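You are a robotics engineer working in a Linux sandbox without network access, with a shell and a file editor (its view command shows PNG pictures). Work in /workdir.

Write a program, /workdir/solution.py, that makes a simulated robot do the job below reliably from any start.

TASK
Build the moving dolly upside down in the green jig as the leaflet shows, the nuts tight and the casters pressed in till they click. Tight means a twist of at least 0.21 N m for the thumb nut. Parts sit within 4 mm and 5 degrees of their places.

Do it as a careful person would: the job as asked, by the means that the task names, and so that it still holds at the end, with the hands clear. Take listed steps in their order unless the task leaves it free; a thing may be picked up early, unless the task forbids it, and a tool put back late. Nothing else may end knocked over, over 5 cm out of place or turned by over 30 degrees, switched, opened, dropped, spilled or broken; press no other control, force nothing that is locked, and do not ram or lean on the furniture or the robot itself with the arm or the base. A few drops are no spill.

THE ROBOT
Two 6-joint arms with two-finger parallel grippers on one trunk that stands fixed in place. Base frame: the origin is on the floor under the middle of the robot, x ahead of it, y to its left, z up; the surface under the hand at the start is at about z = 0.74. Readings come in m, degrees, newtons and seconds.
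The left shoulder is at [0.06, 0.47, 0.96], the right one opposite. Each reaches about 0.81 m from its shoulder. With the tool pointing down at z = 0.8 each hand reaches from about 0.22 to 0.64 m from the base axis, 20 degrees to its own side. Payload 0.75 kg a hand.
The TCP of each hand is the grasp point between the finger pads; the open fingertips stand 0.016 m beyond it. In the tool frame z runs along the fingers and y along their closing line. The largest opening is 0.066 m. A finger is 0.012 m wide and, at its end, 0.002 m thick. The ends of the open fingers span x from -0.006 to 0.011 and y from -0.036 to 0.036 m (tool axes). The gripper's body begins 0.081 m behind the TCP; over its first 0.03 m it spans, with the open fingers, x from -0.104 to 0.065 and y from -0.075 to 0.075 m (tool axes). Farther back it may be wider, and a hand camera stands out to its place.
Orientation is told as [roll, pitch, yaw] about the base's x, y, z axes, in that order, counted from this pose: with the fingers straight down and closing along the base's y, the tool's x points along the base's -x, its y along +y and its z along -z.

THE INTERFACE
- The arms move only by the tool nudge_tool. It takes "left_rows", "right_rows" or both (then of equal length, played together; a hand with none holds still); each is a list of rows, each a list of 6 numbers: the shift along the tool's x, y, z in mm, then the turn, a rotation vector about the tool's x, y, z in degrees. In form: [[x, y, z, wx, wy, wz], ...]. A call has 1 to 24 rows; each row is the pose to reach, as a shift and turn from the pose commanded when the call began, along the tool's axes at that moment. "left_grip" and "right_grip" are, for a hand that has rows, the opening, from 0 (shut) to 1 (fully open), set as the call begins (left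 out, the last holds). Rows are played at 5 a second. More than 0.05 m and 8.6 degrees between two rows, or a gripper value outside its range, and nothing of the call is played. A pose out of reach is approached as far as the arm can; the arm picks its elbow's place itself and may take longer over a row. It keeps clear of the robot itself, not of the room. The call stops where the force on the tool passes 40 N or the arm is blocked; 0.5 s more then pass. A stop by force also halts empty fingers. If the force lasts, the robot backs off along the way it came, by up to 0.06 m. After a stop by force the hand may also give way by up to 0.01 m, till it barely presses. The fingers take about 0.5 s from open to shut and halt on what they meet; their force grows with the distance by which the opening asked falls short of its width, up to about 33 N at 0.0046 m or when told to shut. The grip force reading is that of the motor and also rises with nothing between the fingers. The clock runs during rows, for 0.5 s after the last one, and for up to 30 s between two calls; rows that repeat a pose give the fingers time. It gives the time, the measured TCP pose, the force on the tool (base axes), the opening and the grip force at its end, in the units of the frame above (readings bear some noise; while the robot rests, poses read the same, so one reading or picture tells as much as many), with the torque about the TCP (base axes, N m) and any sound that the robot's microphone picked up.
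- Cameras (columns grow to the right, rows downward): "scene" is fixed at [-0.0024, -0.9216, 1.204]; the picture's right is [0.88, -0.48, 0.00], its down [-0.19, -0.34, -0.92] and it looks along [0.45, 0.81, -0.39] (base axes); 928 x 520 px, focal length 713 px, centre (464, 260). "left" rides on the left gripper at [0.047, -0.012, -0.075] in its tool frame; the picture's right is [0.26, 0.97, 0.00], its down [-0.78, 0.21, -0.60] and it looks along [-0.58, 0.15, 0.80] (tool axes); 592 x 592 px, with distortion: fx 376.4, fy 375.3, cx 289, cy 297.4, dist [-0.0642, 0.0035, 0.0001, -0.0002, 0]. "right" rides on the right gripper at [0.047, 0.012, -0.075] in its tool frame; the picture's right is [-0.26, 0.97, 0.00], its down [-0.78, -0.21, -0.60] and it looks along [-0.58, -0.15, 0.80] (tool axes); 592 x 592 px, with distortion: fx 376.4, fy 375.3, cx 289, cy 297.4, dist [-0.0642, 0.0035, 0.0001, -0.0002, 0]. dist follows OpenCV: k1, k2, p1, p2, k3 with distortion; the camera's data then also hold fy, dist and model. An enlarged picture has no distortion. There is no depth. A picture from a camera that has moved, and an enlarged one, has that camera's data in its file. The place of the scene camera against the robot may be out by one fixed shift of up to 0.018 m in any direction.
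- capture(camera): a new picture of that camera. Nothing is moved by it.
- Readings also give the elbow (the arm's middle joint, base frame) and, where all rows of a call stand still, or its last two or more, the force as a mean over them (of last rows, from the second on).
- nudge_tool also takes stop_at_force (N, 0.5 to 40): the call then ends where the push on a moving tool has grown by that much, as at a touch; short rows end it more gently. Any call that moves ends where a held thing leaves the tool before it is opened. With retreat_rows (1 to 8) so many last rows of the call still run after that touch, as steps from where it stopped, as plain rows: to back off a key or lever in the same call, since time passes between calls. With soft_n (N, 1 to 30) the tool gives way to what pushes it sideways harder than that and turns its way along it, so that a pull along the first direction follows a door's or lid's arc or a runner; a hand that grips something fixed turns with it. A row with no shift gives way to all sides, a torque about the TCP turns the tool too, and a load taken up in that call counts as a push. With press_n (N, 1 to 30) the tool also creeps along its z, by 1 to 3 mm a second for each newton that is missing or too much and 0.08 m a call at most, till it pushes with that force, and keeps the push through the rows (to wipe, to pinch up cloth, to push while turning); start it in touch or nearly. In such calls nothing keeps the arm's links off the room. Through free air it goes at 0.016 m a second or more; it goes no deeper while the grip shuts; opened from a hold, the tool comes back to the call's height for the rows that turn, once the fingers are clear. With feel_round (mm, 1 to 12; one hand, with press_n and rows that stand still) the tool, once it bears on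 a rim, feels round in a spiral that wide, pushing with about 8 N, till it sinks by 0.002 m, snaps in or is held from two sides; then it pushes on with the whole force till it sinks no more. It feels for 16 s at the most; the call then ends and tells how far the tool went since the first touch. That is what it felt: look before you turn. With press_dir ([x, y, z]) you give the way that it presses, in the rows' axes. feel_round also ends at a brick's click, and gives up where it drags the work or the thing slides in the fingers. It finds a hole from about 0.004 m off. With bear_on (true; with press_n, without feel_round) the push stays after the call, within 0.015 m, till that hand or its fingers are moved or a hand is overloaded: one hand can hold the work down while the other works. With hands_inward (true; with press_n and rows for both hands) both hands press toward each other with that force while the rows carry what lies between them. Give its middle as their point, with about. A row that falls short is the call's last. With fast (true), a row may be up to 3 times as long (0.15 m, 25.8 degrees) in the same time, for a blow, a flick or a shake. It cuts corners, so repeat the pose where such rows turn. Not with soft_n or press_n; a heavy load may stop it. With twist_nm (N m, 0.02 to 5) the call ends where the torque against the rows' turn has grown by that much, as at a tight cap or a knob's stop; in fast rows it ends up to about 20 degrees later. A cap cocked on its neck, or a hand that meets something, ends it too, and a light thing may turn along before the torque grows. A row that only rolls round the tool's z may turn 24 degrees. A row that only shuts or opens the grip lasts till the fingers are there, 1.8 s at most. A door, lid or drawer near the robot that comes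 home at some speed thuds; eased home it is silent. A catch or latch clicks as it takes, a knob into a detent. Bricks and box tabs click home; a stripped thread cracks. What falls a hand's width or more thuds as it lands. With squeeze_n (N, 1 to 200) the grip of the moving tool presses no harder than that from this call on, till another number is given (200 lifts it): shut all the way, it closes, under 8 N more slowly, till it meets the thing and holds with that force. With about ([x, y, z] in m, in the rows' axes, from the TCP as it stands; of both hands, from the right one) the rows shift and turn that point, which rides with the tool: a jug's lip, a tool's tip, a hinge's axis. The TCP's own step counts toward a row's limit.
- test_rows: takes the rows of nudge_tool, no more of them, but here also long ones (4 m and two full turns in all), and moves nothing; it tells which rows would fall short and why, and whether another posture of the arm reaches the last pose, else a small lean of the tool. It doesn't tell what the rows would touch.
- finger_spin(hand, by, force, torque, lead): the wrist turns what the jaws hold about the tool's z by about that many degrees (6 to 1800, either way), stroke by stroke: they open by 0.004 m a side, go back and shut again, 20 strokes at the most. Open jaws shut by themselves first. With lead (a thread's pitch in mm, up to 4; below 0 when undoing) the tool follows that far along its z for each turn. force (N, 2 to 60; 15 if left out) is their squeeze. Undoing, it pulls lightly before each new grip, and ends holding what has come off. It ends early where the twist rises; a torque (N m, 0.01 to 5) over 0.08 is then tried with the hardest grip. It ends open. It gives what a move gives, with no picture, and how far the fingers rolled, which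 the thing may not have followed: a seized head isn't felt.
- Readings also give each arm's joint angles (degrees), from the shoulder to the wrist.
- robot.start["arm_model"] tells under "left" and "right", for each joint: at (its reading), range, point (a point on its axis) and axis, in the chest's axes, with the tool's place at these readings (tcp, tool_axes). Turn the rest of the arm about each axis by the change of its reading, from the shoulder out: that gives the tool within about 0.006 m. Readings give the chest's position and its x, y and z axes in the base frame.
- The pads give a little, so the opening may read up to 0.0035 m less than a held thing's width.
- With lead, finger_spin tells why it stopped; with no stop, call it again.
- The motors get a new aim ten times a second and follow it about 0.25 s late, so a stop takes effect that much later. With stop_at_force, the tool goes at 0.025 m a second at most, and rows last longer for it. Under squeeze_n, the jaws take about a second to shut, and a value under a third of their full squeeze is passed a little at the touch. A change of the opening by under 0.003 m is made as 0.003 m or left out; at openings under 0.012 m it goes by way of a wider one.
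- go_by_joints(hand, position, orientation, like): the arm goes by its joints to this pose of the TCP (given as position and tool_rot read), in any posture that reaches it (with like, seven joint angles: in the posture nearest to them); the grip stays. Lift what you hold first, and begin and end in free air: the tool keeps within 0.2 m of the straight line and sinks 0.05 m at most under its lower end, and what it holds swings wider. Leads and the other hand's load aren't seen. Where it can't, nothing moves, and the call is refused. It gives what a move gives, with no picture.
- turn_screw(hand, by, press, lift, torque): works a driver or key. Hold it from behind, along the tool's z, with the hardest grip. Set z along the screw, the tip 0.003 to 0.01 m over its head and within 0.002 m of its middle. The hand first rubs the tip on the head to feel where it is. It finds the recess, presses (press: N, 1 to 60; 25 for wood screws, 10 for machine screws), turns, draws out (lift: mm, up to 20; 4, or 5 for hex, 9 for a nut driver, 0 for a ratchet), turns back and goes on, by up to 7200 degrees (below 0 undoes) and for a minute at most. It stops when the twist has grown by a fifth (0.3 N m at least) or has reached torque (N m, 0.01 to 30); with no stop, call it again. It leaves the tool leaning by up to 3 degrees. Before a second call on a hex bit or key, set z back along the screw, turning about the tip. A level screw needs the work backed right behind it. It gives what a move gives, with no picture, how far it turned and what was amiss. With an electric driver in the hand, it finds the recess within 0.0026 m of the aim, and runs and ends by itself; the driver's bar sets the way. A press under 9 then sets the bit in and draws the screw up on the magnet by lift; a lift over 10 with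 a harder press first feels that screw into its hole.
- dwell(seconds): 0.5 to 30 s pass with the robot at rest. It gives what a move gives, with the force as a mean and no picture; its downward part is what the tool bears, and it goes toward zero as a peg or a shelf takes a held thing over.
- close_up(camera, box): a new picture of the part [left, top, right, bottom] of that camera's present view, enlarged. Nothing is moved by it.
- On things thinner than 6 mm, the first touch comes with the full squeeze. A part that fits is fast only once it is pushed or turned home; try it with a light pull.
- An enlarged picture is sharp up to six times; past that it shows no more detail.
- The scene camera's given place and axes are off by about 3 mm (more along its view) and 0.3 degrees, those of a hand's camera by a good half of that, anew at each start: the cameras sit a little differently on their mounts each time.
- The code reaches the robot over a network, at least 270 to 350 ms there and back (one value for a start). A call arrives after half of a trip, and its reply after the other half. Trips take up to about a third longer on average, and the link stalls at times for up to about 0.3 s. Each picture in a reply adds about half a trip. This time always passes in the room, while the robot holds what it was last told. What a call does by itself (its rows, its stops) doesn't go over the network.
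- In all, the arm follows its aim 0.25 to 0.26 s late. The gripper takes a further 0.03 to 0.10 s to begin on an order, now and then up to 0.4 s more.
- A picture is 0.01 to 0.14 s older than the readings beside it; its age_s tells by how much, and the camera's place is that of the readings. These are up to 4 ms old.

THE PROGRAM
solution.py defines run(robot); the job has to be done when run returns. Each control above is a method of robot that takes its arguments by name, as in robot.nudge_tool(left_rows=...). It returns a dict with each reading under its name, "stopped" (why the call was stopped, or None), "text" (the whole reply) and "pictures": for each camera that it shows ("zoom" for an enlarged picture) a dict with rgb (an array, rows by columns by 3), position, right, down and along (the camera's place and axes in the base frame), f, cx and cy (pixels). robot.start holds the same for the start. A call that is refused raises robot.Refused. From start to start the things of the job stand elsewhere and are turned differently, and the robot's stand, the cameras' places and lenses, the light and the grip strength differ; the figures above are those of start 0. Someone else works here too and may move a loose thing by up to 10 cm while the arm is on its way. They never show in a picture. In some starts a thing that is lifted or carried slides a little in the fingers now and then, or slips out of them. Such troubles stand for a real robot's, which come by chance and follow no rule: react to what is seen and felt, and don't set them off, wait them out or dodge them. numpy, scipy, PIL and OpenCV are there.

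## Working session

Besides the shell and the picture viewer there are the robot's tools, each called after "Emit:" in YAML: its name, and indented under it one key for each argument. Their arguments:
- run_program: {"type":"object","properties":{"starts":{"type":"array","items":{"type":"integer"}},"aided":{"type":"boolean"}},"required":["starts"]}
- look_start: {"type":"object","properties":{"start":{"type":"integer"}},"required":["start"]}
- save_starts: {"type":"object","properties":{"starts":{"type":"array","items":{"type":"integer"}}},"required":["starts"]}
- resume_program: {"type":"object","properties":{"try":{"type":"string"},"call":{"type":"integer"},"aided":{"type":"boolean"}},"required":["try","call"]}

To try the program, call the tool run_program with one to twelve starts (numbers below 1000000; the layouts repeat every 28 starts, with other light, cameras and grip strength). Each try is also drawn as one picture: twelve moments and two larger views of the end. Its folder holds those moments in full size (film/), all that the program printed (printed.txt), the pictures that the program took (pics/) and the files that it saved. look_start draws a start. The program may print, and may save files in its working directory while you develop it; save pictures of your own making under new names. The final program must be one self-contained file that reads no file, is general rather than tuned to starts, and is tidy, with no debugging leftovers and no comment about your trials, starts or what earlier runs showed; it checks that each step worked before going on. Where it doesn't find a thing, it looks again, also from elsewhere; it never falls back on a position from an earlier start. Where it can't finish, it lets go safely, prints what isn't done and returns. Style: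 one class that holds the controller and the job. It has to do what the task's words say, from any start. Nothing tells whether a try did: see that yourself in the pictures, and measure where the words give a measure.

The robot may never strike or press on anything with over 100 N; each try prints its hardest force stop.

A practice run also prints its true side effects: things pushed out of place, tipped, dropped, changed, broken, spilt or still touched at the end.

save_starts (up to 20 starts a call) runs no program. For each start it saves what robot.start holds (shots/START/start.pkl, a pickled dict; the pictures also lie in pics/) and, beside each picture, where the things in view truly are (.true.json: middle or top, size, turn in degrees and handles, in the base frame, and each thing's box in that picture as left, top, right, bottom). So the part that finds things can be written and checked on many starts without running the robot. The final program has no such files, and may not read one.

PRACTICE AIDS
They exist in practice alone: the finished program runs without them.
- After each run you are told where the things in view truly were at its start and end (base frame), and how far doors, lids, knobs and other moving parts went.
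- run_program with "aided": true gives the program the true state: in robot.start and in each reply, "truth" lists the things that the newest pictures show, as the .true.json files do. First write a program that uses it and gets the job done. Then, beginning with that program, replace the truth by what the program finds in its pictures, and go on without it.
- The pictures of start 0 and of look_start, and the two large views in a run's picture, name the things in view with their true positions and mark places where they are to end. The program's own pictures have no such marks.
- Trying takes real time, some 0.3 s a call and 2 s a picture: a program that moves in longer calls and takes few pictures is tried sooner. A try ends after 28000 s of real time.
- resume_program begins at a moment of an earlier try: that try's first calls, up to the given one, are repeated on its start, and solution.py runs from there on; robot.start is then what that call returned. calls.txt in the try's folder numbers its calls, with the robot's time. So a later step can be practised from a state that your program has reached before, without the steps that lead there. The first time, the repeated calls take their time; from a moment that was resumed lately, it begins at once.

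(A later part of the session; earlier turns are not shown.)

```bash
cd /workdir; ls; ls dev; wc -l dev/src/*; cat dev/src/e_class.py | sed -n 1,400p
```

```text
cal.pkl
ck
dev
m.png
m1.png
m2.png
m_1.png
m_10.png
m_7.png
m_8.png
pics
runs
shots
solution.py
start0
__pycache__
an1.py
an2.py
an3.py
an4.py
an5.py
an6.py
an7.py
an8.py
base0.py
cast0.py
cast1.py
cast2.py
ck.py
col1.py
ctx.sh
det1.py
det2.py
det3.py
det4.py
dims1.py
dims2.py
disc.py
disc2.py
disc3.py
dry.py
dry2.py
ed.py
final.py
fing.py
fing2.py
fing3.py
fing4.py
harness.py
hold1.py
hold2.py
hold3.py
hold4.py
jit.py
jit2.py
job.py
kin.py
leaf0.py
leaf1.py
lg
mk.py
mont.py
ov.py
plan0.py
plot.py
recal.py
show.py
sm
sol_bars.py
sol_casters.py
sol_full.py
sol_hack.py
src
src_032
src_034
src_035
src_038
src_039
src_bak1
st.py
stiff.py
t1.py
t10.py
t11.py
t12.py
t13.py
t2.py
t3.py
t4.py
t5.py
t6.py
t7.py
t8.py
t9.py
taps.py
taps2.py
trk0.py
u.py
vs.py
why.py
   169 dev/src/a_geometry.py
    82 dev/src/b_parts.py
   520 dev/src/c_vision.py
   356 dev/src/d_arm.py
  1126 dev/src/e_class.py
  2253 total
COUNTS = {"board": 2, "rack": 1, "rail": 2, "slat": 1, "holder": 1, "caster": 4, "nut": 4, "washer": 4}
PITCH, NOSE, SEATED = 1.25, 5.2, JIG_TOP + BAR + BOARD + 2 + NUT
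DROP = 8.0
TIME_ALLOWED = 5400
TOURS = {"right": ((150, 0), (-120, -120), (-110, -340), (50, -380), (200, -400), (350, -380), (220, -250), (60, -230)),
         "left": ((-130, 100), (-90, 250), (110, 250), (110, 430), (-90, 430))}


def among(thing, things):
    return any(thing is other for other in things)


class Trouble(Exception):
    """A step did not go as planned."""


class Stuck(Trouble):
    """No arm can get at a thing."""


class Lost(Trouble):
    """A thing is nowhere to be seen."""


# What the geometry raises when a picture or a plan leaves it nothing to work with.
NUMERICAL = (ValueError, IndexError, np.linalg.LinAlgError)


class Builder:
    """Drives both arms and builds the dolly."""

    def __init__(self, robot):
        self.robot = robot
        self.reading = robot.start
        self.dice = np.random.default_rng(0)
        self.things, self.rooms, self.waiting = [], [], ()
        self.arms = [self.new_arm("right", -1), self.new_arm("left", 1)]
        self.right, self.left = self.arms

    def note(self, *words):
        pass

    # ------------------------------------------------------------ readings and motion

    def new_arm(self, name, side):
        start = self.robot.start
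        base = 1000 * (np.array(start["arm_model"][name]["point"][1]) + start["chest position"])
        arm = SimpleNamespace(name=name, side=side, base=base, shoulder=base - [450, 0, 740],
                              errors=np.zeros(len(ERROR_SPREAD)), doubt=np.diag(ERROR_SPREAD ** 2),
                              sightings=[], sent=None, way=np.zeros(6), trim=np.zeros(6), held=None,
                              table=np.log([135, 115, 100]))
        arm.mount = inverse(pose(base) @ forward(self.joints(arm))) @ camera_reading(start["pictures"][name])
        arm.fingers = inverse(arm.mount)
        return arm

    def call(self, control, **arguments):
        try:
            reply = getattr(self.robot, control)(**arguments)
        except self.robot.Refused as refusal:
            raise Trouble(f"{control} was refused: {refusal}") from refusal
        if "left_position" in reply:
            self.reading = reply
        return reply

    def joints(self, arm):
        """The arm's joints, from their own readings and from the finer reading of the tool."""
        coarse = rad(self.reading[arm.name + "_joint angles"])[[0, 1, 3, 4, 5, 6]]
        coarse[[0, 3, 5]] *= -arm.side
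        axes = Rotation.from_euler("xyz", self.reading[arm.name + "_tool_rot"], degrees=True).as_matrix()
        tool = pose(1000 * np.array(self.reading[arm.name + "_position"]) - arm.base, axes * [-1, 1, -1])

        def miss(joints):
            return step_to(forward(joints), tool) / np.r_[[0.12] * 3, rad([0.04] * 3)]

        rates = slopes(miss, coarse, [1e-5] * 6)
        return coarse - np.linalg.solve(rates.T @ rates + np.eye(6) / rad(0.15) ** 2, rates.T @ miss(coarse))

    def tool(self, arm):
        return tool_frame(arm, self.joints(arm))

    def opening(self, arm):
        return 1000 * self.reading[arm.name + "_width"]

    def anchor(self, arm):
        """Tells the arm outright to stay where it is, so that its command is known again."""
        joints = self.joints(arm)
        arm.sent = joints - sag(joints)
        frame, like = forward(arm.sent), np.degrees(arm.sent)
        like[[0, 3, 5]] *= -arm.side
        angles = Rotation.from_matrix(frame[:3, :3] * [-1, 1, -1]).as_euler("xyz", degrees=True)
        self.call("go_by_joints", hand=arm.name, position=((frame[:3, 3] + arm.base) / 1000).tolist(),
                  orientation=angles.tolist(), like=np.insert(like, 2, 0).tolist())

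    def send(self, arm, commands, grip=None, **options):
        """Plays joint commands as rows. Returns the last reply."""
        if grip is not None:
            options[arm.name + "_grip"] = float(np.clip(grip / 66, 0, 1))
        rows = []
        for command in commands:
            last = rows[-1] if rows else arm.sent
            step = step_to(forward(command), forward(last))
            parts = int(max(norm(step[:3]) / 46, norm(step[3:]) / rad(24 if options.get("fast") else 8))) + 1
            rows += list(np.linspace(last, command, parts + 1)[1:])
        for first in range(0, len(rows), 24):
            batch = np.array(rows[first:first + 24])
            relative = inverse(forward(arm.sent)) @ forward(batch)
            options[arm.name + "_rows"] = np.c_[relative[:, :3, 3], np.degrees(turn_vector(relative[:, :3, :3]))].tolist()
            reply = self.call("nudge_tool", **options)
            arm.sent = batch[-1]
            if reply["stopped"] or "out of reach" in reply["text"]:
                self.anchor(arm)
                if "twist_nm" in options:
                    break
                raise Trouble(f"the {arm.name} arm was stopped: {reply['stopped'] or 'out of reach'}")
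        return reply

    def play(self, arm, path, grip=None, pause=0, rest=1, lead=0.8, **options):
        """Moves through postures, leading each joint by its sag and friction."""
        commands, extreme = [], self.joints(arm)
        for joints in path:
            change = joints - extreme
            onward = (change * arm.way > 0) | (np.abs(change) > rad(0.05))
            arm.way, extreme = np.where(onward, np.sign(change), arm.way), np.where(onward, joints, extreme)
            commands.append(joints - sag(joints) + lead * FRICTION * arm.way + arm.trim)
        commands = np.clip(commands, LOWEST, HIGHEST + rad(2))
        return self.send(arm, [arm.sent] * pause + list(commands) + [commands[-1]] * rest, grip, **options)

    def glide(self, arm, frame, stride=8.0, grip=None, **options):
        """Moves the tool along a straight line."""
        start = self.tool(arm)
        step = step_to(frame, start)
        count = int(max(norm(step[:3]), 200 * norm(step[3:])) / stride) + 1
        frames = moved(start, np.arange(1, count + 1)[:, None] / count * step)
        return self.play(arm, joints_for(arm, frames), grip, **options)

    def ramp(self, arm, tool, pivot, opening, up=Z):
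        """A way down to a pose on which the hand also swings a little about a point.

        The swing keeps all large joints sliding, so that their friction cannot deflect that point.
        Returns the postures as a function of heights and of a step to the side.
        """
        def frames(swings, heights, aside):
            return moved(moved(pose(pivot), aside), np.concatenate(np.broadcast_arrays(
                heights[:, None] * up, np.clip(heights, 0, 20)[:, None] * swings), -1)) @ pose(-pivot) @ tool

        swings = rad(0.22) * circle(1, 0, sides=12)
        start, end = (frames(swings, np.array([height]), np.zeros(6)) for height in (18.0, 0.0))
        change = np.abs(joints_for(arm, start) - joints_for(arm, end))[:, :3] / rad([0.9, 1.8, 1.8])
        cost = strain(joints_for(arm, start)) / 4 - 3 * np.minimum(change, 1.3).min(1) - np.minimum(hand_gap(self.room(), start, opening), 4)
        return lambda heights, aside=np.zeros(6): joints_for(arm, frames(swings[cost.argmin()], np.array(heights, float), aside))

    def follow(self, arm, path, gain=0.8, **options):
        """Plays a path that ends in free air and learns how far the arm falls short."""
        self.play(arm, path, **options)
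        self.note("follow", step_to(self.tool(arm), tool_frame(arm, path[-1])))
        arm.trim = arm.trim + gain * (path[-1] - self.joints(arm))

    def room(self, *without):
        """The relief of all that stands on the table."""
        things = [thing for thing in self.things if not among(thing, without + tuple(arm.held for arm in self.arms))]
        key = [(id(thing), thing.frame.tobytes()) for thing in things]
        self.rooms = [entry for entry in self.rooms if entry[0] != key][-1:] + [
            next((entry for entry in self.rooms if entry[0] == key), None) or (key, relief(things))]
        return self.rooms[-1][1]

    def gaps(self, arm, tools, opening):
        """The clearance of the hand, and of what it holds, at each pose."""
        room = self.room()
        gaps = hand_gap(room, tools, opening)
        if arm.held:
            gaps = np.minimum(gaps, clearance(room, carry(tools @ arm.inside, arm.held.form.hull)).min(1))
        return gaps

    def go(self, arm, goal, grip=None):
        """Moves to a posture by a way that clears the room."""
        start, opening = self.joints(arm), max(grip or 0, self.opening(arm))
        count = int(np.abs(goal - start).max() / rad(2)) + 3
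        line = tool_frame(arm, np.linspace(start, goal, count))
        points = HAND_POINTS + opening * HAND_WAYS
        if arm.held:
            points = np.r_[points, carry(arm.inside, arm.held.form.hull)]
        lowest = carry(line, points)[..., 2].min(1)
        inward = unit((arm.shoulder + arm.errors[:3] - line[:, :3, 3]) * [1, 1, 0])
        bulge = np.sin(np.linspace(0, np.pi, count))[:, None].clip(0) ** 0.5 * inward
        wanted = min(15, self.gaps(arm, line[[0, -1]], opening).min() - 1)
        best = -np.inf, None
        for floor, pull in ((0, 0), (45, 0), (75, 0), (75, 60), (105, 0), (105, 70), (145, 0), (145, 70), (145, 140), (210, 120)):
            high = shifted(line, np.maximum(floor - lowest, 0)[:, None] * Z + pull * bulge)
            way = np.r_[[start], np.clip(joints_for(arm, high), LOWEST, HIGHEST), [goal]]
            fine = self.paced(arm, way, 7)
            gaps = self.gaps(arm, tool_frame(arm, fine), opening)
            spare = (gaps - np.minimum(15, wanted + 2 * np.minimum(np.arange(len(fine)), np.arange(len(fine))[::-1]))).min()
            if spare > best[0] + 1:
                best = spare, way, gaps.min()
            if spare >= 0:
                break
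        if best[2] < min(wanted, 2):
            raise Trouble(f"the {arm.name} arm has no clear way")
        arm.trim = np.zeros(6)
        self.play(arm, self.paced(arm, best[1], 28 if arm.held else 38), grip)

    @staticmethod
    def paced(arm, way, stride):
        """Postures along a way, a row apart, starting and ending gently."""
        frames = tool_frame(arm, way)
        steps = step_to(frames[1:], frames[:-1])
        effort = np.maximum(norm(steps[:, :3], axis=1), 290 * norm(steps[:, 3:], axis=1))
        effort = np.maximum(effort, 200 * np.abs(np.diff(way, axis=0)).max(1)) + 1e-6
        done = np.r_[0, np.cumsum(effort)]
        speed = np.ones(int(done[-1] / stride) + 2)
        speed[[0, -1]] = 0.5
        marks = np.cumsum(speed) / speed.sum() * done[-1]
        return np.stack([np.interp(marks, done, column) for column in way.T], 1)

    # ------------------------------------------------------------ looking

    def look(self, arm):
        picture = self.call("capture", camera=arm.name)["pictures"][arm.name]
        view = develop(picture)
        view.joints, view.opening, view.arm = self.joints(arm), self.opening(arm), arm.name
        self.mount_view(arm, view)
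        colour = table_colour(view)
        view.table = arm.table = arm.table if colour is None else colour
        return view

    def mount_view(self, arm, view):
        """Gives a view its place and masks the fingers and the leaflet."""
        bodies = [part(side, view.opening) for part in (finger_blade, finger_root) for side in (-1, 1)]
        margin = 3 if arm.sightings else 14
        view.blind = view.outside | silhouette(seen_from(view, inverse(arm.fingers)), [b.corners for b in bodies], margin)
        view.frame = camera_frame(arm, view.joints)
        view.backdrop = silhouette(view, [carry(thing.frame, thing.form.corners) for thing in self.all("leaflet")], 0)

    def vantage(self, arm, target, distance, along=-Z, roll=None):
        """A posture, clear of everything, from which the camera shows the target between the fingertips and the top."""
        count, along = 2000, unit(np.asarray(along, float))
        sight = unit(along + 0.5 * self.dice.standard_normal((count, 3)) * self.dice.random((count, 1)))
        farther = 1 + 0.6 * self.dice.random(count) ** 3
        axes = about(sight, self.dice.uniform(-np.pi, np.pi, count)) @ swing(unit(np.array([0, -0.33, 1])), sight)
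        tools = pose(target - distance * farther[:, None] * sight, axes) @ arm.fingers
        joints = joints_for(arm, tools)
        cost = strain(joints) + 12 * (1 - sight @ along) + 5 * farther + 0.3 * np.abs(joints - self.joints(arm)).max(1)
        if roll is not None:
            cost += 2 * (joints[:, 5] - roll) ** 2
        for group in np.array_split(np.argsort(cost), 10):
            good = group[(self.gaps(arm, tools[group], 66) > 15) & (cost[group] < 40)]
            if len(good):
                return joints[good[0]]
        raise Trouble(f"the {arm.name} arm cannot get a view")

    def view_of(self, arm, target, distance, along=-Z, roll=None):
        self.go(arm, self.vantage(arm, np.asarray(target, float), distance, along, roll), None if arm.held else 66)
        return self.look(arm)

    def park(self, arm):
        rest = rad([10 * arm.side, -35, 125, 0, 85, 0])
        if np.abs(self.joints(arm) - rest).max() > rad(5):
            self.go(arm, rest)

    def use(self, arm):
        """Gets the other arm out of the way."""
        self.park(self.left if arm is self.right else self.right)

    def sight_jig(self, arm, view):
        """Finds the jig in a view and corrects the arm's errors by it. Returns whether it did."""
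        def apparent(errors):
            return step_to(view.frame @ inverse(camera_frame(arm, view.joints, errors)), np.eye(4))

        rates = slopes(apparent, arm.errors, 1e-4 * ERROR_SPREAD)
        spread = rates @ arm.doubt @ rates.T + loose(1.5, 1.5, 0.2, 0.2)
        frame = np.eye(4)
        if np.trace(spread[:3, :3]) > 30:
            frame = search(JIG, frame, [view], spread, colour_maps(JIG, [view]), rounds=14, count=240)
        found = fit(JIG, frame, [view], spread, prior=np.eye(4), reaches=(14, 9, 5, 3), slack=0)
        self.note("jig", found.quality, found.count, step_to(frame, np.eye(4)), step_to(found.frame, np.eye(4)))
        if found.quality < 0.45 or found.count < 150:
            return False
        noise = inverse(found.information / 3 + 1e-3 * inverse(spread)) + loose(0.3, 0.3, 0.05, 0.05)
        arm.sightings.append(SimpleNamespace(joints=view.joints, relative=inverse(view.frame) @ found.frame,
                                             frame=np.eye(4), scale=np.linalg.cholesky(inverse(noise)).T))
        adjust(arm)
        return True

    def sight_fingers(self, arm, views):
        """Finds where the fingers are from the camera: they alone stay dark in all views."""
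        blades = shape([finger_blade(side, views[0].opening) for side in (-1, 1)], 20)
        blades.edges = blades.edges[blades.edges[:, [2, 5]].max(1) > 0]
        view = seen_from(views[0], arm.mount)
        view.tone, view.blind = np.minimum(np.max([v.tone for v in views], 0), 175), view.outside
        found = fit(blades, np.eye(4), [view], loose(2, 2, 0.1, 0.1), reaches=(28, 16, 8, 4), slack=0)
        self.note("fingers", found.quality, found.frame)
        arm.fingers = inverse(arm.mount) @ found.frame
        adjust(arm)

    def calibrate(self, arm):
        """Looks at the jig from many postures to learn the arm's errors. Returns the views."""
        self.use(arm)
        views = []
        for x, y, distance, lean, roll in ((0, 20, 400, (0.3, 0), 0), (0, 0, 330, (0.1, 0.3), 50), (0, 40, 260, (0.5, 0.3), -60),
                                           (-30, 80, 240, (0.3, -0.3), -130), (0, 0, 300, (0, 0), 140), (40, 60, 220, (0.1, 0.5), 90),
                                           (-40, 60, 230, (0.7, 0.7), 0), (0, -60, 260, (-0.2, 0.6), -100)):
            along = [lean[0], -arm.side * lean[1], -1]
            views.append(self.view_of(arm, [x, y * arm.side, 0], distance, along, rad(roll) * arm.side))
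            self.sight_jig(arm, views[-1])
        if len(arm.sightings) < 5:
            raise Trouble(f"the {arm.name} camera does not find the jig")
        self.sight_fingers(arm, views)
        for view in views:
            self.mount_view(arm, view)
        return views

    # ------------------------------------------------------------ finding things

    def add(self, kind, frame, form=None, score=1.0):
        self.things.append(SimpleNamespace(kind=kind, form=form or FORMS[kind], frame=frame, home=None, score=score, setbacks=0))
        return self.things[-1]

    def all(self, kind):
        return [thing for thing in self.things if thing.kind == kind]

    def forget(self, thing):
        self.things = [other for other in self.things if other is not thing]

    def visible(self, *without):
        """The things that can hide others."""
        return [thing for thing in self.things if thing.kind in FORMS and thing.kind != "leaflet" and not among(thing, without)]

    def known(self, *without):
        return self.visible(*without) + self.all("leaflet")

    def survey(self):
        """Finds everything on the table, but for washers, which other parts may hide."""
        self.take_stock(self.first_views())
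        for kind in [kind for kind in GRIPS if kind != "washer"]:
            for thing in self.all(kind):
                if thing.score < 0.5:
                    with suppress(Lost):
                        self.relocate(thing)
            with suppress(Lost):
                while len(self.all(kind)) < COUNTS[kind]:
                    self.discover(kind)

    def first_views(self):
        """Calibrates both arms and looks over the table, keeping high above it."""
        unknown = self.add("unknown", np.eye(4), shape([block(720, 1200, 0, 75, (70, 0)), solid(
            [[x, y, z] for y in (-300, 300) for x, z in ((190, 0), (335, 290), (460, 290), (460, 0))])], 200))
        self.add("neighbour", np.eye(4), shape([block(800, 120, 0, 90, (70, 600)), block(800, 60, 0, 200, (70, 640))], 200))
        self.add("jig", np.eye(4)).home = np.eye(4)
        for arm in self.arms:
            self.anchor(arm)
        views = self.calibrate(self.right)
        self.add("pedestal", pose(self.right.shoulder + self.right.errors[:3]), shape([block(220, 2000, -300, -35)], 200))
        views.append(self.view_of(self.right, [280, -40, 90], 400, [1, 0.2, -0.8]))
        views += self.tour(self.right, 320)
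        between = pose(self.left.base - self.right.base)
        self.left.errors[:6] = step_to(shoulder_frame(self.right, self.right.errors) @ between, pose(self.left.shoulder))
        self.left.doubt[:6, :6] = loose(20, 15, 0.5, 2)
        views += self.calibrate(self.left)[:4] + self.tour(self.left, 340)
        self.forget(unknown)
        return views

    def take_stock(self, views):
        """Finds the leaflet, the table's edges, the fixtures and the parts in some views."""
        leaflet = find_leaflet(views)
        self.note("leaflet", leaflet.frame, leaflet.quality)
        self.add("leaflet", leaflet.frame)
        for view in views:
            self.mount_view(self.left if view.arm == "left" else self.right, view)
        self.table = table_top(views) & (self.room(*self.visible())[::PLAN_STEP, ::PLAN_STEP, 0] <= 0)
        self.area = cv2.dilate(np.uint8(self.table), np.ones((7, 7), np.uint8)) > 0
        for kind, count in COUNTS.items():
            for found in sightings(kind, views, self.area, (0,), self.known(), count)[:count]:
                if found.score > (SURE if kind in GRIPS else 0.25) and plausible(FORMS[kind], found.frame, self.known()):
                    self.add(kind, found.frame, score=found.score)
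                    self.note(kind, found.frame, found.score)
        for rack in self.all("rack"):
            rack.home = rack.frame
        for kind in GRIPS:
            while len(self.all(kind)) < COUNTS[kind]:
                found = self.seek(kind, views, self.area, self.known())
                if found.score < (SURE if kind == "washer" else 0.25):
                    break
                self.add(kind, found.frame, score=found.score)
                self.note(kind, found.frame, found.score)

    def tour(self, arm, distance):
        """Views of an arm's side of the table."""
        self.use(arm)
        return [self.view_of(arm, [x, y, 0], distance) for x, y in TOURS[arm.name]]

    def views_around(self, centre, distance, spread):
        """Three views of a place, by the arm on its side of the table."""
        arm = self.left if centre[1] > 110 else self.right
        self.use(arm)
        views = []
        for k in range(3):
            way = about(Z, 2.1 * k + self.dice.uniform(0, 0.7)) @ X
            target = np.clip(centre + spread * way, [-170, -440, 0], [380, 450, 50])
            views.append(self.view_of(arm, target, distance, 0.35 * way - Z, rad(80 * k - 80)))
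        return views
```

```bash
cd /workdir; cat dev/src/e_class.py | sed -n 400,780p
```

```text
        return views

    def near(self, thing, views):
        """The best match of a thing near its pose; a nut or an upright caster may have turned any way."""
        spread, others = loose(2, 2, 4, 10) if thing.form.size < 100 else loose(4, 2, 2, 2), self.known(thing)
        turns = TWISTS if thing.kind == "nut" else SYMMETRY["washer"][:24 if thing.kind == "caster" and thing.frame[2, 2] > 0.9 else 1]
        found = match_edges(thing.form, [thing.frame], views, spread, others) if thing.kind in ("caster", "washer") else likeliest()
        if found.score < 0.5:
            found = likeliest(found, match(thing.form, [thing.frame @ turns], views, spread, others))
        self.note("near", thing.kind, found.score, getattr(found, "frame", None))
        return found

    def perches(self, kind):
        """Groups of poses in which a kind may stand in a hole or hang on a peg or stud."""
        if kind == "caster":
            return [pose(place + Z) @ SYMMETRY["washer"] for place in self.mouths()]
        places = [spot(rail.frame, [x, 0, z]) for rail in self.all("rail") for x in (-PITCH_X, PITCH_X)
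                  for z in {"washer": (BAR + BOARD + 1, STUD - 3), "nut": (STUD - 4, STUD + 3)}.get(kind, ())]
        places += [spot(holder.frame, [x + aside, 0, z]) for holder in self.all("holder") if kind == "washer"
                   for aside, z in ((0, 17), (-15, 12), (15, 12)) for x in PEGS]
        tilts = slants((25, 45, 65))
        return [pose(place + 6 * tilts[:, :, 2] * [1, 1, 0], tilts) if kind == "washer" else pose(place) @ TWISTS for place in places]

    def recheck(self, lost, views):
        """Sees whether the loose things round a lost one are still in their places."""
        for other in self.loose_things():
            if other is not lost and self.gap_between(lost, other) < 50 and best_views(views, other.form, other.frame, 1):
                found = self.near(other, views)
                other.frame, other.score = found.frame if found.score > SURE else other.frame, found.score

    def seek(self, kind, views, area, others):
        """The best match of a kind within an area: on a perch, lying flat, or askew on other things."""
        best, enough = likeliest(), beyond_doubt(FORMS[kind])
        for guesses in self.perches(kind):
            if best.score < enough and area[cell_of(guesses[0, :3, 3])] and plausible(FORMS[kind], guesses[0], others):
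                best = likeliest(best, match(FORMS[kind], [guesses], views, loose(1.5, 2, 6, 10), others))
                if best.score < enough and kind == "washer":
                    best = likeliest(best, match_edges(FORMS[kind], guesses, views, loose(2, 2, 10, 1), others))
        for levels, askew in (((0,), False), ((5, JIG_TOP, 25, 35, 51), True)):
            if best.score < enough:
                best = likeliest(best, *sightings(kind, views, area, levels, others, 1, askew))
        self.note("seek", kind, best.score, getattr(best, "frame", None))
        return best

    def inspect(self, thing, views, ring, others):
        """Adds views round the place of a thing, keeping the hands above wherever it may be. Returns its best match."""
        distance, spread, radius = (((180, 15, 110), (240, 90, 220)), ((280, 40, 130), (320, 130, 260)))[int(thing.form.size > 100)][ring]
        place, height = thing.frame[:3, 3], np.clip(top_of(thing), 50, 120)
        doubt = self.add("unknown", pose(place * [1, 1, 0]), shape([lathe([(100, 0), (100, height)])], 200))
        try:
            views += self.views_around(place, distance, spread)
        finally:
            self.forget(doubt)
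        if ring == 0:
            self.recheck(thing, views)
        best = self.near(thing, views)
        if best.score < beyond_doubt(thing.form):
            best = likeliest(best, self.seek(thing.kind, views, self.area & (norm(PLAN - place[:2], axis=2) < radius), others))
        return best

    def locate(self, kind, lost=None):
        """Looks for a thing of a kind: where it was lost, then farther and farther from there.

        What only might be the thing gets a closer look, and is ruled out if it is not.
        """
        views, others = [], self.known(lost)
        for stage in range(0 if lost else 2, 4):
            if stage < 2:
                best = self.inspect(lost, views, stage, others)
            else:
                views += [view for arm in self.arms for view in self.tour(arm, 380 - 50 * stage)]
                best = self.seek(kind, views, self.area, others)
            for _ in range(1 if stage < 2 else 3):
                if 0.25 < best.score <= (SURE if stage < 2 else 0.55):
                    suspect = SimpleNamespace(kind=kind, form=FORMS[kind], frame=best.frame, score=0.0)
                    best = self.inspect(suspect, [], 0, others)
                    if best.score > SURE:
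                        return best
                    if stage > 1:
                        others.append(suspect)
                        best = self.seek(kind, views, self.area, others)
            if best.score > SURE:
                return best
        raise Lost(f"a {kind} is not to be found")

    def relocate(self, thing):
        thing.score = 0.0
        try:
            found = self.locate(thing.kind, thing)
        except Lost:
            self.forget(thing)
            raise
        thing.frame, thing.score = found.frame, found.score

    @staticmethod
    def gap_between(thing, other):
        return min(-depth_in(a, carry(b.frame, b.form.hull)).max() for a, b in ((thing, other), (other, thing)))

    def loose_things(self):
        return [thing for thing in self.things if thing.kind in GRIPS and thing.home is None]

    def spare(self, kind, seat):
        """A loose thing of a kind, near a seat and well seen; it is looked for afresh if none is known."""
        known = [thing for thing in self.loose_things() if thing.kind == kind]
        if known:
            return min(known, key=lambda thing: (thing.setbacks, thing.score < SURE, norm(thing.frame[:3, 3] - seat[:3, 3])))
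        return self.discover(kind)

    def discover(self, kind):
        found = self.locate(kind)
        return self.add(kind, found.frame, score=found.score)

    def refit(self, thing, views, spread):
        """Fits a thing to some views near where it is thought to be."""
        near = neighbours(thing.form, thing.frame, self.visible(thing))
        found = refine(thing.form, thing.frame, views, spread, near, slack=0.7 * (len(views) > 1))
        self.note("refit", thing.kind, found.quality, found.count, found.frame, step_to(found.frame, thing.frame))
        return found

    # ------------------------------------------------------------ handling

    def choose(self, thing, goals, fitting, toll, lenient=False, without=()):
        """The next move of a thing towards its goals, each stop on the way costing a toll.

        Returns the arm, the tool's pose on the thing, the grip's width and where the move may end; or None.
        """
        grips, turns, room = GRIPS[thing.kind], SYMMETRY[thing.kind], self.room(thing, *without)
        count, own = len(grips.costs), np.tile(grips.costs, 2)

        def table(frames, options=np.arange(2 * count), lenient=False):
            turned, columns = (frames[:, None] @ turns).reshape(-1, 4, 4), []
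            for k, arm in enumerate(self.arms):
                mine = options[options // count == k] % count
                columns.append(efforts(arm, room, turned, grips.poses[mine], grips.widths[mine], thing.kind == "caster", lenient))
                columns[-1][np.ix_(np.abs(turned[:, 2, 1]) < 0.9, grips.purposes[mine] == "shift")] = np.inf
            return np.hstack(columns).reshape(len(frames), len(turns), -1)

        first = table(thing.frame[None], lenient=lenient)[0] + own
        last = 2 * table(goals).min((0, 1)) + own + np.where(fitting & np.tile(grips.purposes != "fit", 2), np.inf, 0)
        rest = last.copy()
        if np.isfinite(first.min()) and (first + last).min() > toll + 2:
            few = np.union1d(*(np.argsort(cost)[:None if thing.kind == "caster" else 60] for cost in (first.min(0), last)))
            stops = np.r_[self.holes(thing), self.parking(thing, 120000 // len(few) // len(turns))]
            between = table(stops, few).min(1) + 1.5 * (stops[:, 2, 3:] > 33) if len(stops) else np.full((1, len(few)), np.inf)
            for _ in range(3):
                via = between + toll + (between + own[few] + rest[few]).min(1, keepdims=True)
                rest[few] = np.minimum(last[few], via.min(0))
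        self.note("plans", (first + last).min(), (first + rest).min(), lenient, len(without))
        if not np.isfinite((first + rest).min()):
            return None
        way, option = np.unravel_index((first + rest).argmin(), first.shape)
        if rest[option] < last[option]:
            goals = stops[via[:, np.searchsorted(few, option)] < rest[option] + 0.5]
        return self.arms[option // count], turns[way] @ grips.poses[option % count], grips.widths[option % count], goals

    def parking(self, thing, count, rests=None):
        """Some poses in which a thing can be laid down for a while, away from the table's edges and the leaflet."""
        room, others, frames = self.room(thing), self.known(thing), []
        inner = cv2.erode(np.uint8(self.table), np.ones((13 if thing.form.size > 100 else 25,) * 2, np.uint8)) > 0
        rests = rests_of(thing.kind) if rests is None else rests
        for _ in range(5000):
            frame = shifted(rests[self.dice.integers(len(rests))], self.dice.uniform([-160, -420, 0], [180, 400, 0]))
            if (len(frames) < count and inner[cell_of(carry(frame, thing.form.corners))].all()
                    and not touching(self.all("leaflet")[0], frame[:3, 3], 85)):
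                level = resting_height(room, thing.form, frame)
                if level is not None and (level < 1 or level > 30 and plausible(thing.form, shifted(frame, level * Z), others) == 1):
                    frames.append(shifted(frame, level * Z))
        return np.array(frames).reshape(-1, 4, 4)

    def sockets(self):
        return [spot(board.frame, [x, 0, BOARD]) for board in self.all("board") if board.home is not None for x in (-SOCKET_Y, SOCKET_Y)]

    def mouths(self):
        """The holes that take a caster: those of the rack and, once the nuts are on, the sockets."""
        places = [spot(rack.frame, [x, 0, RACK_TOP]) for rack in self.all("rack") for x in RACK_HOLES]
        return places + self.sockets() * (sum(nut.home is not None for nut in self.all("nut")) == COUNTS["nut"])

    def holes(self, thing):
        """Poses from which a thing, if it is a caster, can drop into a free hole."""
        frames = (pose(np.reshape(self.mouths(), (-1, 1, 3)) + DROP * Z) @ SYMMETRY["washer"]).reshape(-1, 4, 4)
        body = thing.form.hull[thing.form.hull[:, 2] >= 0]
        return frames[(thing.kind == "caster") & (clearance(self.room(thing), carry(frames, body)).min(1) > 6)]

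    def jaw_gap(self, thing, tool, width):
        """The opening that leaves as much room outside the fingers as inside."""
        openings = np.minimum(width + np.array([5, 7, 10, 14, 30 if thing.kind == "caster" else 14]), 66)
        outside = hand_gap(self.room(thing), np.tile(tool, (len(openings), 1, 1)), openings)
        return openings[np.argmax(np.minimum((openings - width) / 2, outside + 1 + (outside > 3.5) * 15))]

    @staticmethod
    def way_out(thing, tool):
        """The direction in which open fingers leave a thing, and how far they have to go."""
        if thing.form.size > 100:
            return unit(Z - tool[2, 1] * tool[:3, 1]), 14
        up = -tool[:3, 2] if thing.kind == "caster" else unit(Z - tool[2, 1] * tool[:3, 1])
        return up, ((carry(thing.frame, thing.form.corners) - spot(tool, TIP)) @ up).max()

    def pick(self, arm, thing, grip, width):
        """Takes a thing, lifts it and measures how it sits in the fingers."""
        self.use(arm)
        tool = thing.frame @ grip
        up, low = self.way_out(thing, tool)
        heights = low + np.arange(10, 110, 5)
        hovers = shifted(tool, heights[:, None] * up)
        cost = np.abs(heights - low - 25) / 10 + strain(joints_for(arm, hovers)) / 3 + 3 * np.maximum(8 - self.gaps(arm, hovers, 66), 0)
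        high = heights[cost.argmin()]
        self.go(arm, joints_for(arm, shifted(tool, high * up)), 66)
        found = self.refit(thing, [self.look(arm)], loose(2, 1.5, 3, 3) if thing.kind == "caster" else loose(2, 0.5, 0.7, 2))
        if found.quality < 0.42:
            raise Trouble(f"the {thing.kind} is not where it was")
        thing.frame = found.frame
        tool = thing.frame @ grip
        opening = self.jaw_gap(thing, tool, width)
        way = self.ramp(arm, tool, spot(tool, TIP), opening, up)
        self.follow(arm, way(np.linspace(high, low + 6, 5)[1:]), grip=opening)
        self.follow(arm, way(np.linspace(low + 6, 7, 4 + int(low / 12))[1:]))
        self.follow(arm, way([4, 1.5, 0]))
        if thing.kind == "washer" and spot(grip, TIP)[2] > -1:
            self.play(arm, way([-1.5, -3]))
        self.grip(arm, 0)
        self.note("closed", self.opening(arm), self.reading[arm.name + "_gripper_force"], step_to(tool, self.tool(arm)))
        arm.held, arm.inside, arm.width = thing, inverse(self.tool(arm)) @ thing.frame, width
        if not self.holding(arm):
            arm.held = None
            self.grip(arm, opening)
            self.glide(arm, shifted(tool, high * up))
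            raise Trouble(f"the fingers missed the {thing.kind}")
        for other in self.loose_things():
            other.score *= other is thing or self.gap_between(thing, other) > 2
        self.glide(arm, shifted(tool, 30 * (Z if thing.kind == "caster" else up)), 5)
        self.check_hold(arm)

    def grip(self, arm, opening, **options):
        self.send(arm, [arm.sent] * 2, opening, **options)

    def holding(self, arm):
        return arm.width - 6 < self.opening(arm) < arm.width + 5

    def check_hold(self, arm):
        """Measures how the held thing sits in the fingers, where it may have swung or slid. Returns the view."""
        thing, view = arm.held, self.look(arm)
        tool = view.frame @ arm.fingers
        thing.frame = tool @ arm.inside
        if self.opening(arm) < 2:
            arm.held = None
            raise Trouble(f"the {thing.kind} has slipped out")

        def fitted(frame):
            return refine(thing.form, frame, [view], loose(2, 2, 3, 3), reaches=(14, 9, 5, 3))

        fits = [fitted(thing.frame)]
        fits += map(fitted, tool @ slips(thing.form) @ arm.inside if fits[0].quality < 0.64 else ())
        fits += map(fitted, thing.frame @ SLIDES if thing.form.size > 100 else ())
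        found = max(fits, key=lambda found: found.quality - 0.06 * norm(found.frame[:3, 2] - thing.frame[:3, 2]) + 0.02 * (found is fits[0]))
        self.note("held", thing.kind, self.opening(arm), found.quality, found.count, found.frame, step_to(found.frame, thing.frame))
        thing.score = found.quality * self.holding(arm)
        if found.quality > 0.35:
            thing.frame, arm.inside = found.frame, inverse(tool) @ found.frame
        return view

    def awkwardness(self, arm, frames):
        """How hard it is for an arm to have the thing it holds at each of some poses."""
        return efforts(arm, self.room(), frames, inverse(arm.inside)[None], np.array([arm.width]), lenient=True)[:, 0]

    def bring(self, arm, goals, height):
        """Carries the held thing to some height above the easiest of its goals. Returns that goal."""
        frames = (goals[:, None] @ SYMMETRY[arm.held.kind]).reshape(-1, 4, 4)
        cost = self.awkwardness(arm, frames) + 0.05 * np.abs(joints_for(arm, frames @ inverse(arm.inside)) - self.joints(arm)).max(1)
        self.note("bring", cost.min(), frames[cost.argmin()])
        if not np.isfinite(cost.min()):
            raise Trouble(f"the {arm.held.kind} cannot be brought to its place in this grip")
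        goal = frames[cost.argmin()]
        self.go(arm, joints_for(arm, shifted(goal, height * Z) @ inverse(arm.inside)))
        return goal

    def let_go(self, arm):
        """Opens the fingers and lifts them clear."""
        thing, tool = arm.held, self.tool(arm)
        thing.frame, arm.held = tool @ arm.inside, None
        self.grip(arm, self.jaw_gap(thing, tool, max(arm.width, self.opening(arm))))
        up, low = self.way_out(thing, tool)
        self.glide(arm, shifted(tool, (low + 25) * up))

    def set_down(self, arm, goals):
        """Lays the held thing down, or stands it in a hole, and sees how it has come to rest."""
        thing = arm.held
        goal = self.bring(arm, goals, 32)
        view = self.check_hold(arm)
        if thing.kind == "caster" and any(norm(goal[:3, 3] - mouth - DROP * Z) < 1 for mouth in self.mouths()):
            goal = self.lower_in(arm, self.offset(view, goal[:3, 3]) @ goal, STEM - DROP)
            self.glide(arm, goal @ inverse(arm.inside), 2)
            goal = shifted(goal, -DROP * Z)
        else:
            way = self.ramp(arm, goal @ inverse(arm.inside), goal[:3, 3], arm.width)
            self.follow(arm, way([26, 20, 14, 8]))
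            if thing.score > 0.35:
                self.play(arm, way([5, 2, 0, -2]))
        self.let_go(arm)
        thing.frame = goal
        found = self.near(thing, [self.look(arm)])
        if found.score > SURE:
            thing.frame, thing.score = found.frame, found.score
        else:
            self.relocate(thing)

    def fetch(self, thing, goals, fitting=True):
        """Gets a thing into a hand that can take it to one of the goals, by way of stops if need be."""
        for toll in (5, 7, 9, 12, 20, 40, 40):
            if thing.score < SURE:
                self.relocate(thing)
            if fitting and self.make_room(thing, goals[0]):
                continue
            if thing.form.size > 100 and thing.frame[2, 2] < 0.85 and goals[0, 2, 2] > 0.9:
                self.roll_back(thing)
                continue
            move = self.choose(thing, goals, fitting, toll) or self.choose(thing, goals, fitting, toll, lenient=True)
            if not move and self.free(thing, goals, fitting):
                raise Trouble(f"the {thing.kind} was hemmed in")
            if not move:
                break
            arm, grip, width, ends = move
            self.note("fetch", thing.kind, arm.name, grip, width, ends[0])
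            self.pick(arm, thing, grip, width)
            if ends is goals:
                return arm
            self.set_down(arm, ends)
        raise Stuck(f"no arm can take the {thing.kind} where it has to go")

    def put(self, thing, places):
        if not len(places):
            raise Stuck(f"there is no room for the {thing.kind}")
        self.set_down(self.fetch(thing, places, fitting=False), places)

    def roll_back(self, bar):
        """Sets a toppled bar down on its edge, so that it tips back onto its underside."""
        self.put(bar, self.parking(bar, 40, (rests_of(bar.kind)[:, None] @ rolled(bar.kind, [45, -45])).reshape(-1, 4, 4)))

    def stow(self, thing):
        """Puts a loose thing somewhere else, a caster in the rack."""
        for places in (self.holes(thing), self.parking(thing, 30)):
            with suppress(Stuck):
                return self.put(thing, places[(norm(places[:, :2, 3] - thing.frame[:2, 3], axis=1) > 70) & (places[:, 2, 3] < 33)])
        raise Stuck(f"the {thing.kind} cannot be cleared away")

    def clear_away(self, thing, *waiting):
        """Stows a thing, if that can be done, while another waits for it. Returns whether it was."""
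        self.note("clear", thing.kind, thing.frame)
        before, self.waiting = self.waiting, self.waiting + waiting
        try:
            self.persist(self.stow, thing, patience=5)
        except (Lost, Stuck):
            thing.setbacks += 1
            return False
        finally:
            self.waiting = before
        return True

    def make_room(self, thing, seat):
        """Clears away what lies on a thing, at its seat or, for a bar, in the jig. Returns whether there was anything."""
        cleared = False
        for other in self.loose_things():
            if other is not thing and any(touching(other, frame[:3, 3], thing.form.size + 160) for frame in (thing.frame, seat)):
                room = relief([other])
                on_it = clearance(room, carry(thing.frame, thing.form.points) + 3 * Z).min() < 0 and middle_of(other)[2] > middle_of(thing)[2]
                at_seat = clearance(room, carry(seat, thing.form.points)).min() < 6
                in_jig = thing.form.size > 100 > other.form.size and (np.abs(other.frame[:2, 3]) < JIG.corners[:, :2].max(0)).all()
                if on_it or at_seat or in_jig:
                    cleared |= self.clear_away(other, thing)
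        return cleared

    def free(self, thing, goals, fitting):
        """Clears away a neighbour that keeps the hands from a thing. Returns whether it did."""
        others = [other for other in self.loose_things() if not among(other, (thing, *self.waiting)) and self.gap_between(thing, other) < 70]
        others = sorted(others, key=lambda other: self.gap_between(thing, other))[:min(3, 4 - len(self.waiting))]
        others.sort(key=lambda other: not self.choose(thing, goals, fitting, 5, True, (other,)))
        return any(self.clear_away(other, thing) for other in others)

    def offset(self, view, point, *without):
        """The small move by which a view shows the jig and what is built in it displaced, near a point."""
        built = [thing for thing in self.visible(*without) if thing.home is not None and touching(thing, point, 130)]
        near = [thing for thing in self.visible() if not among(thing, built) and touching(thing, point, 200)]
```

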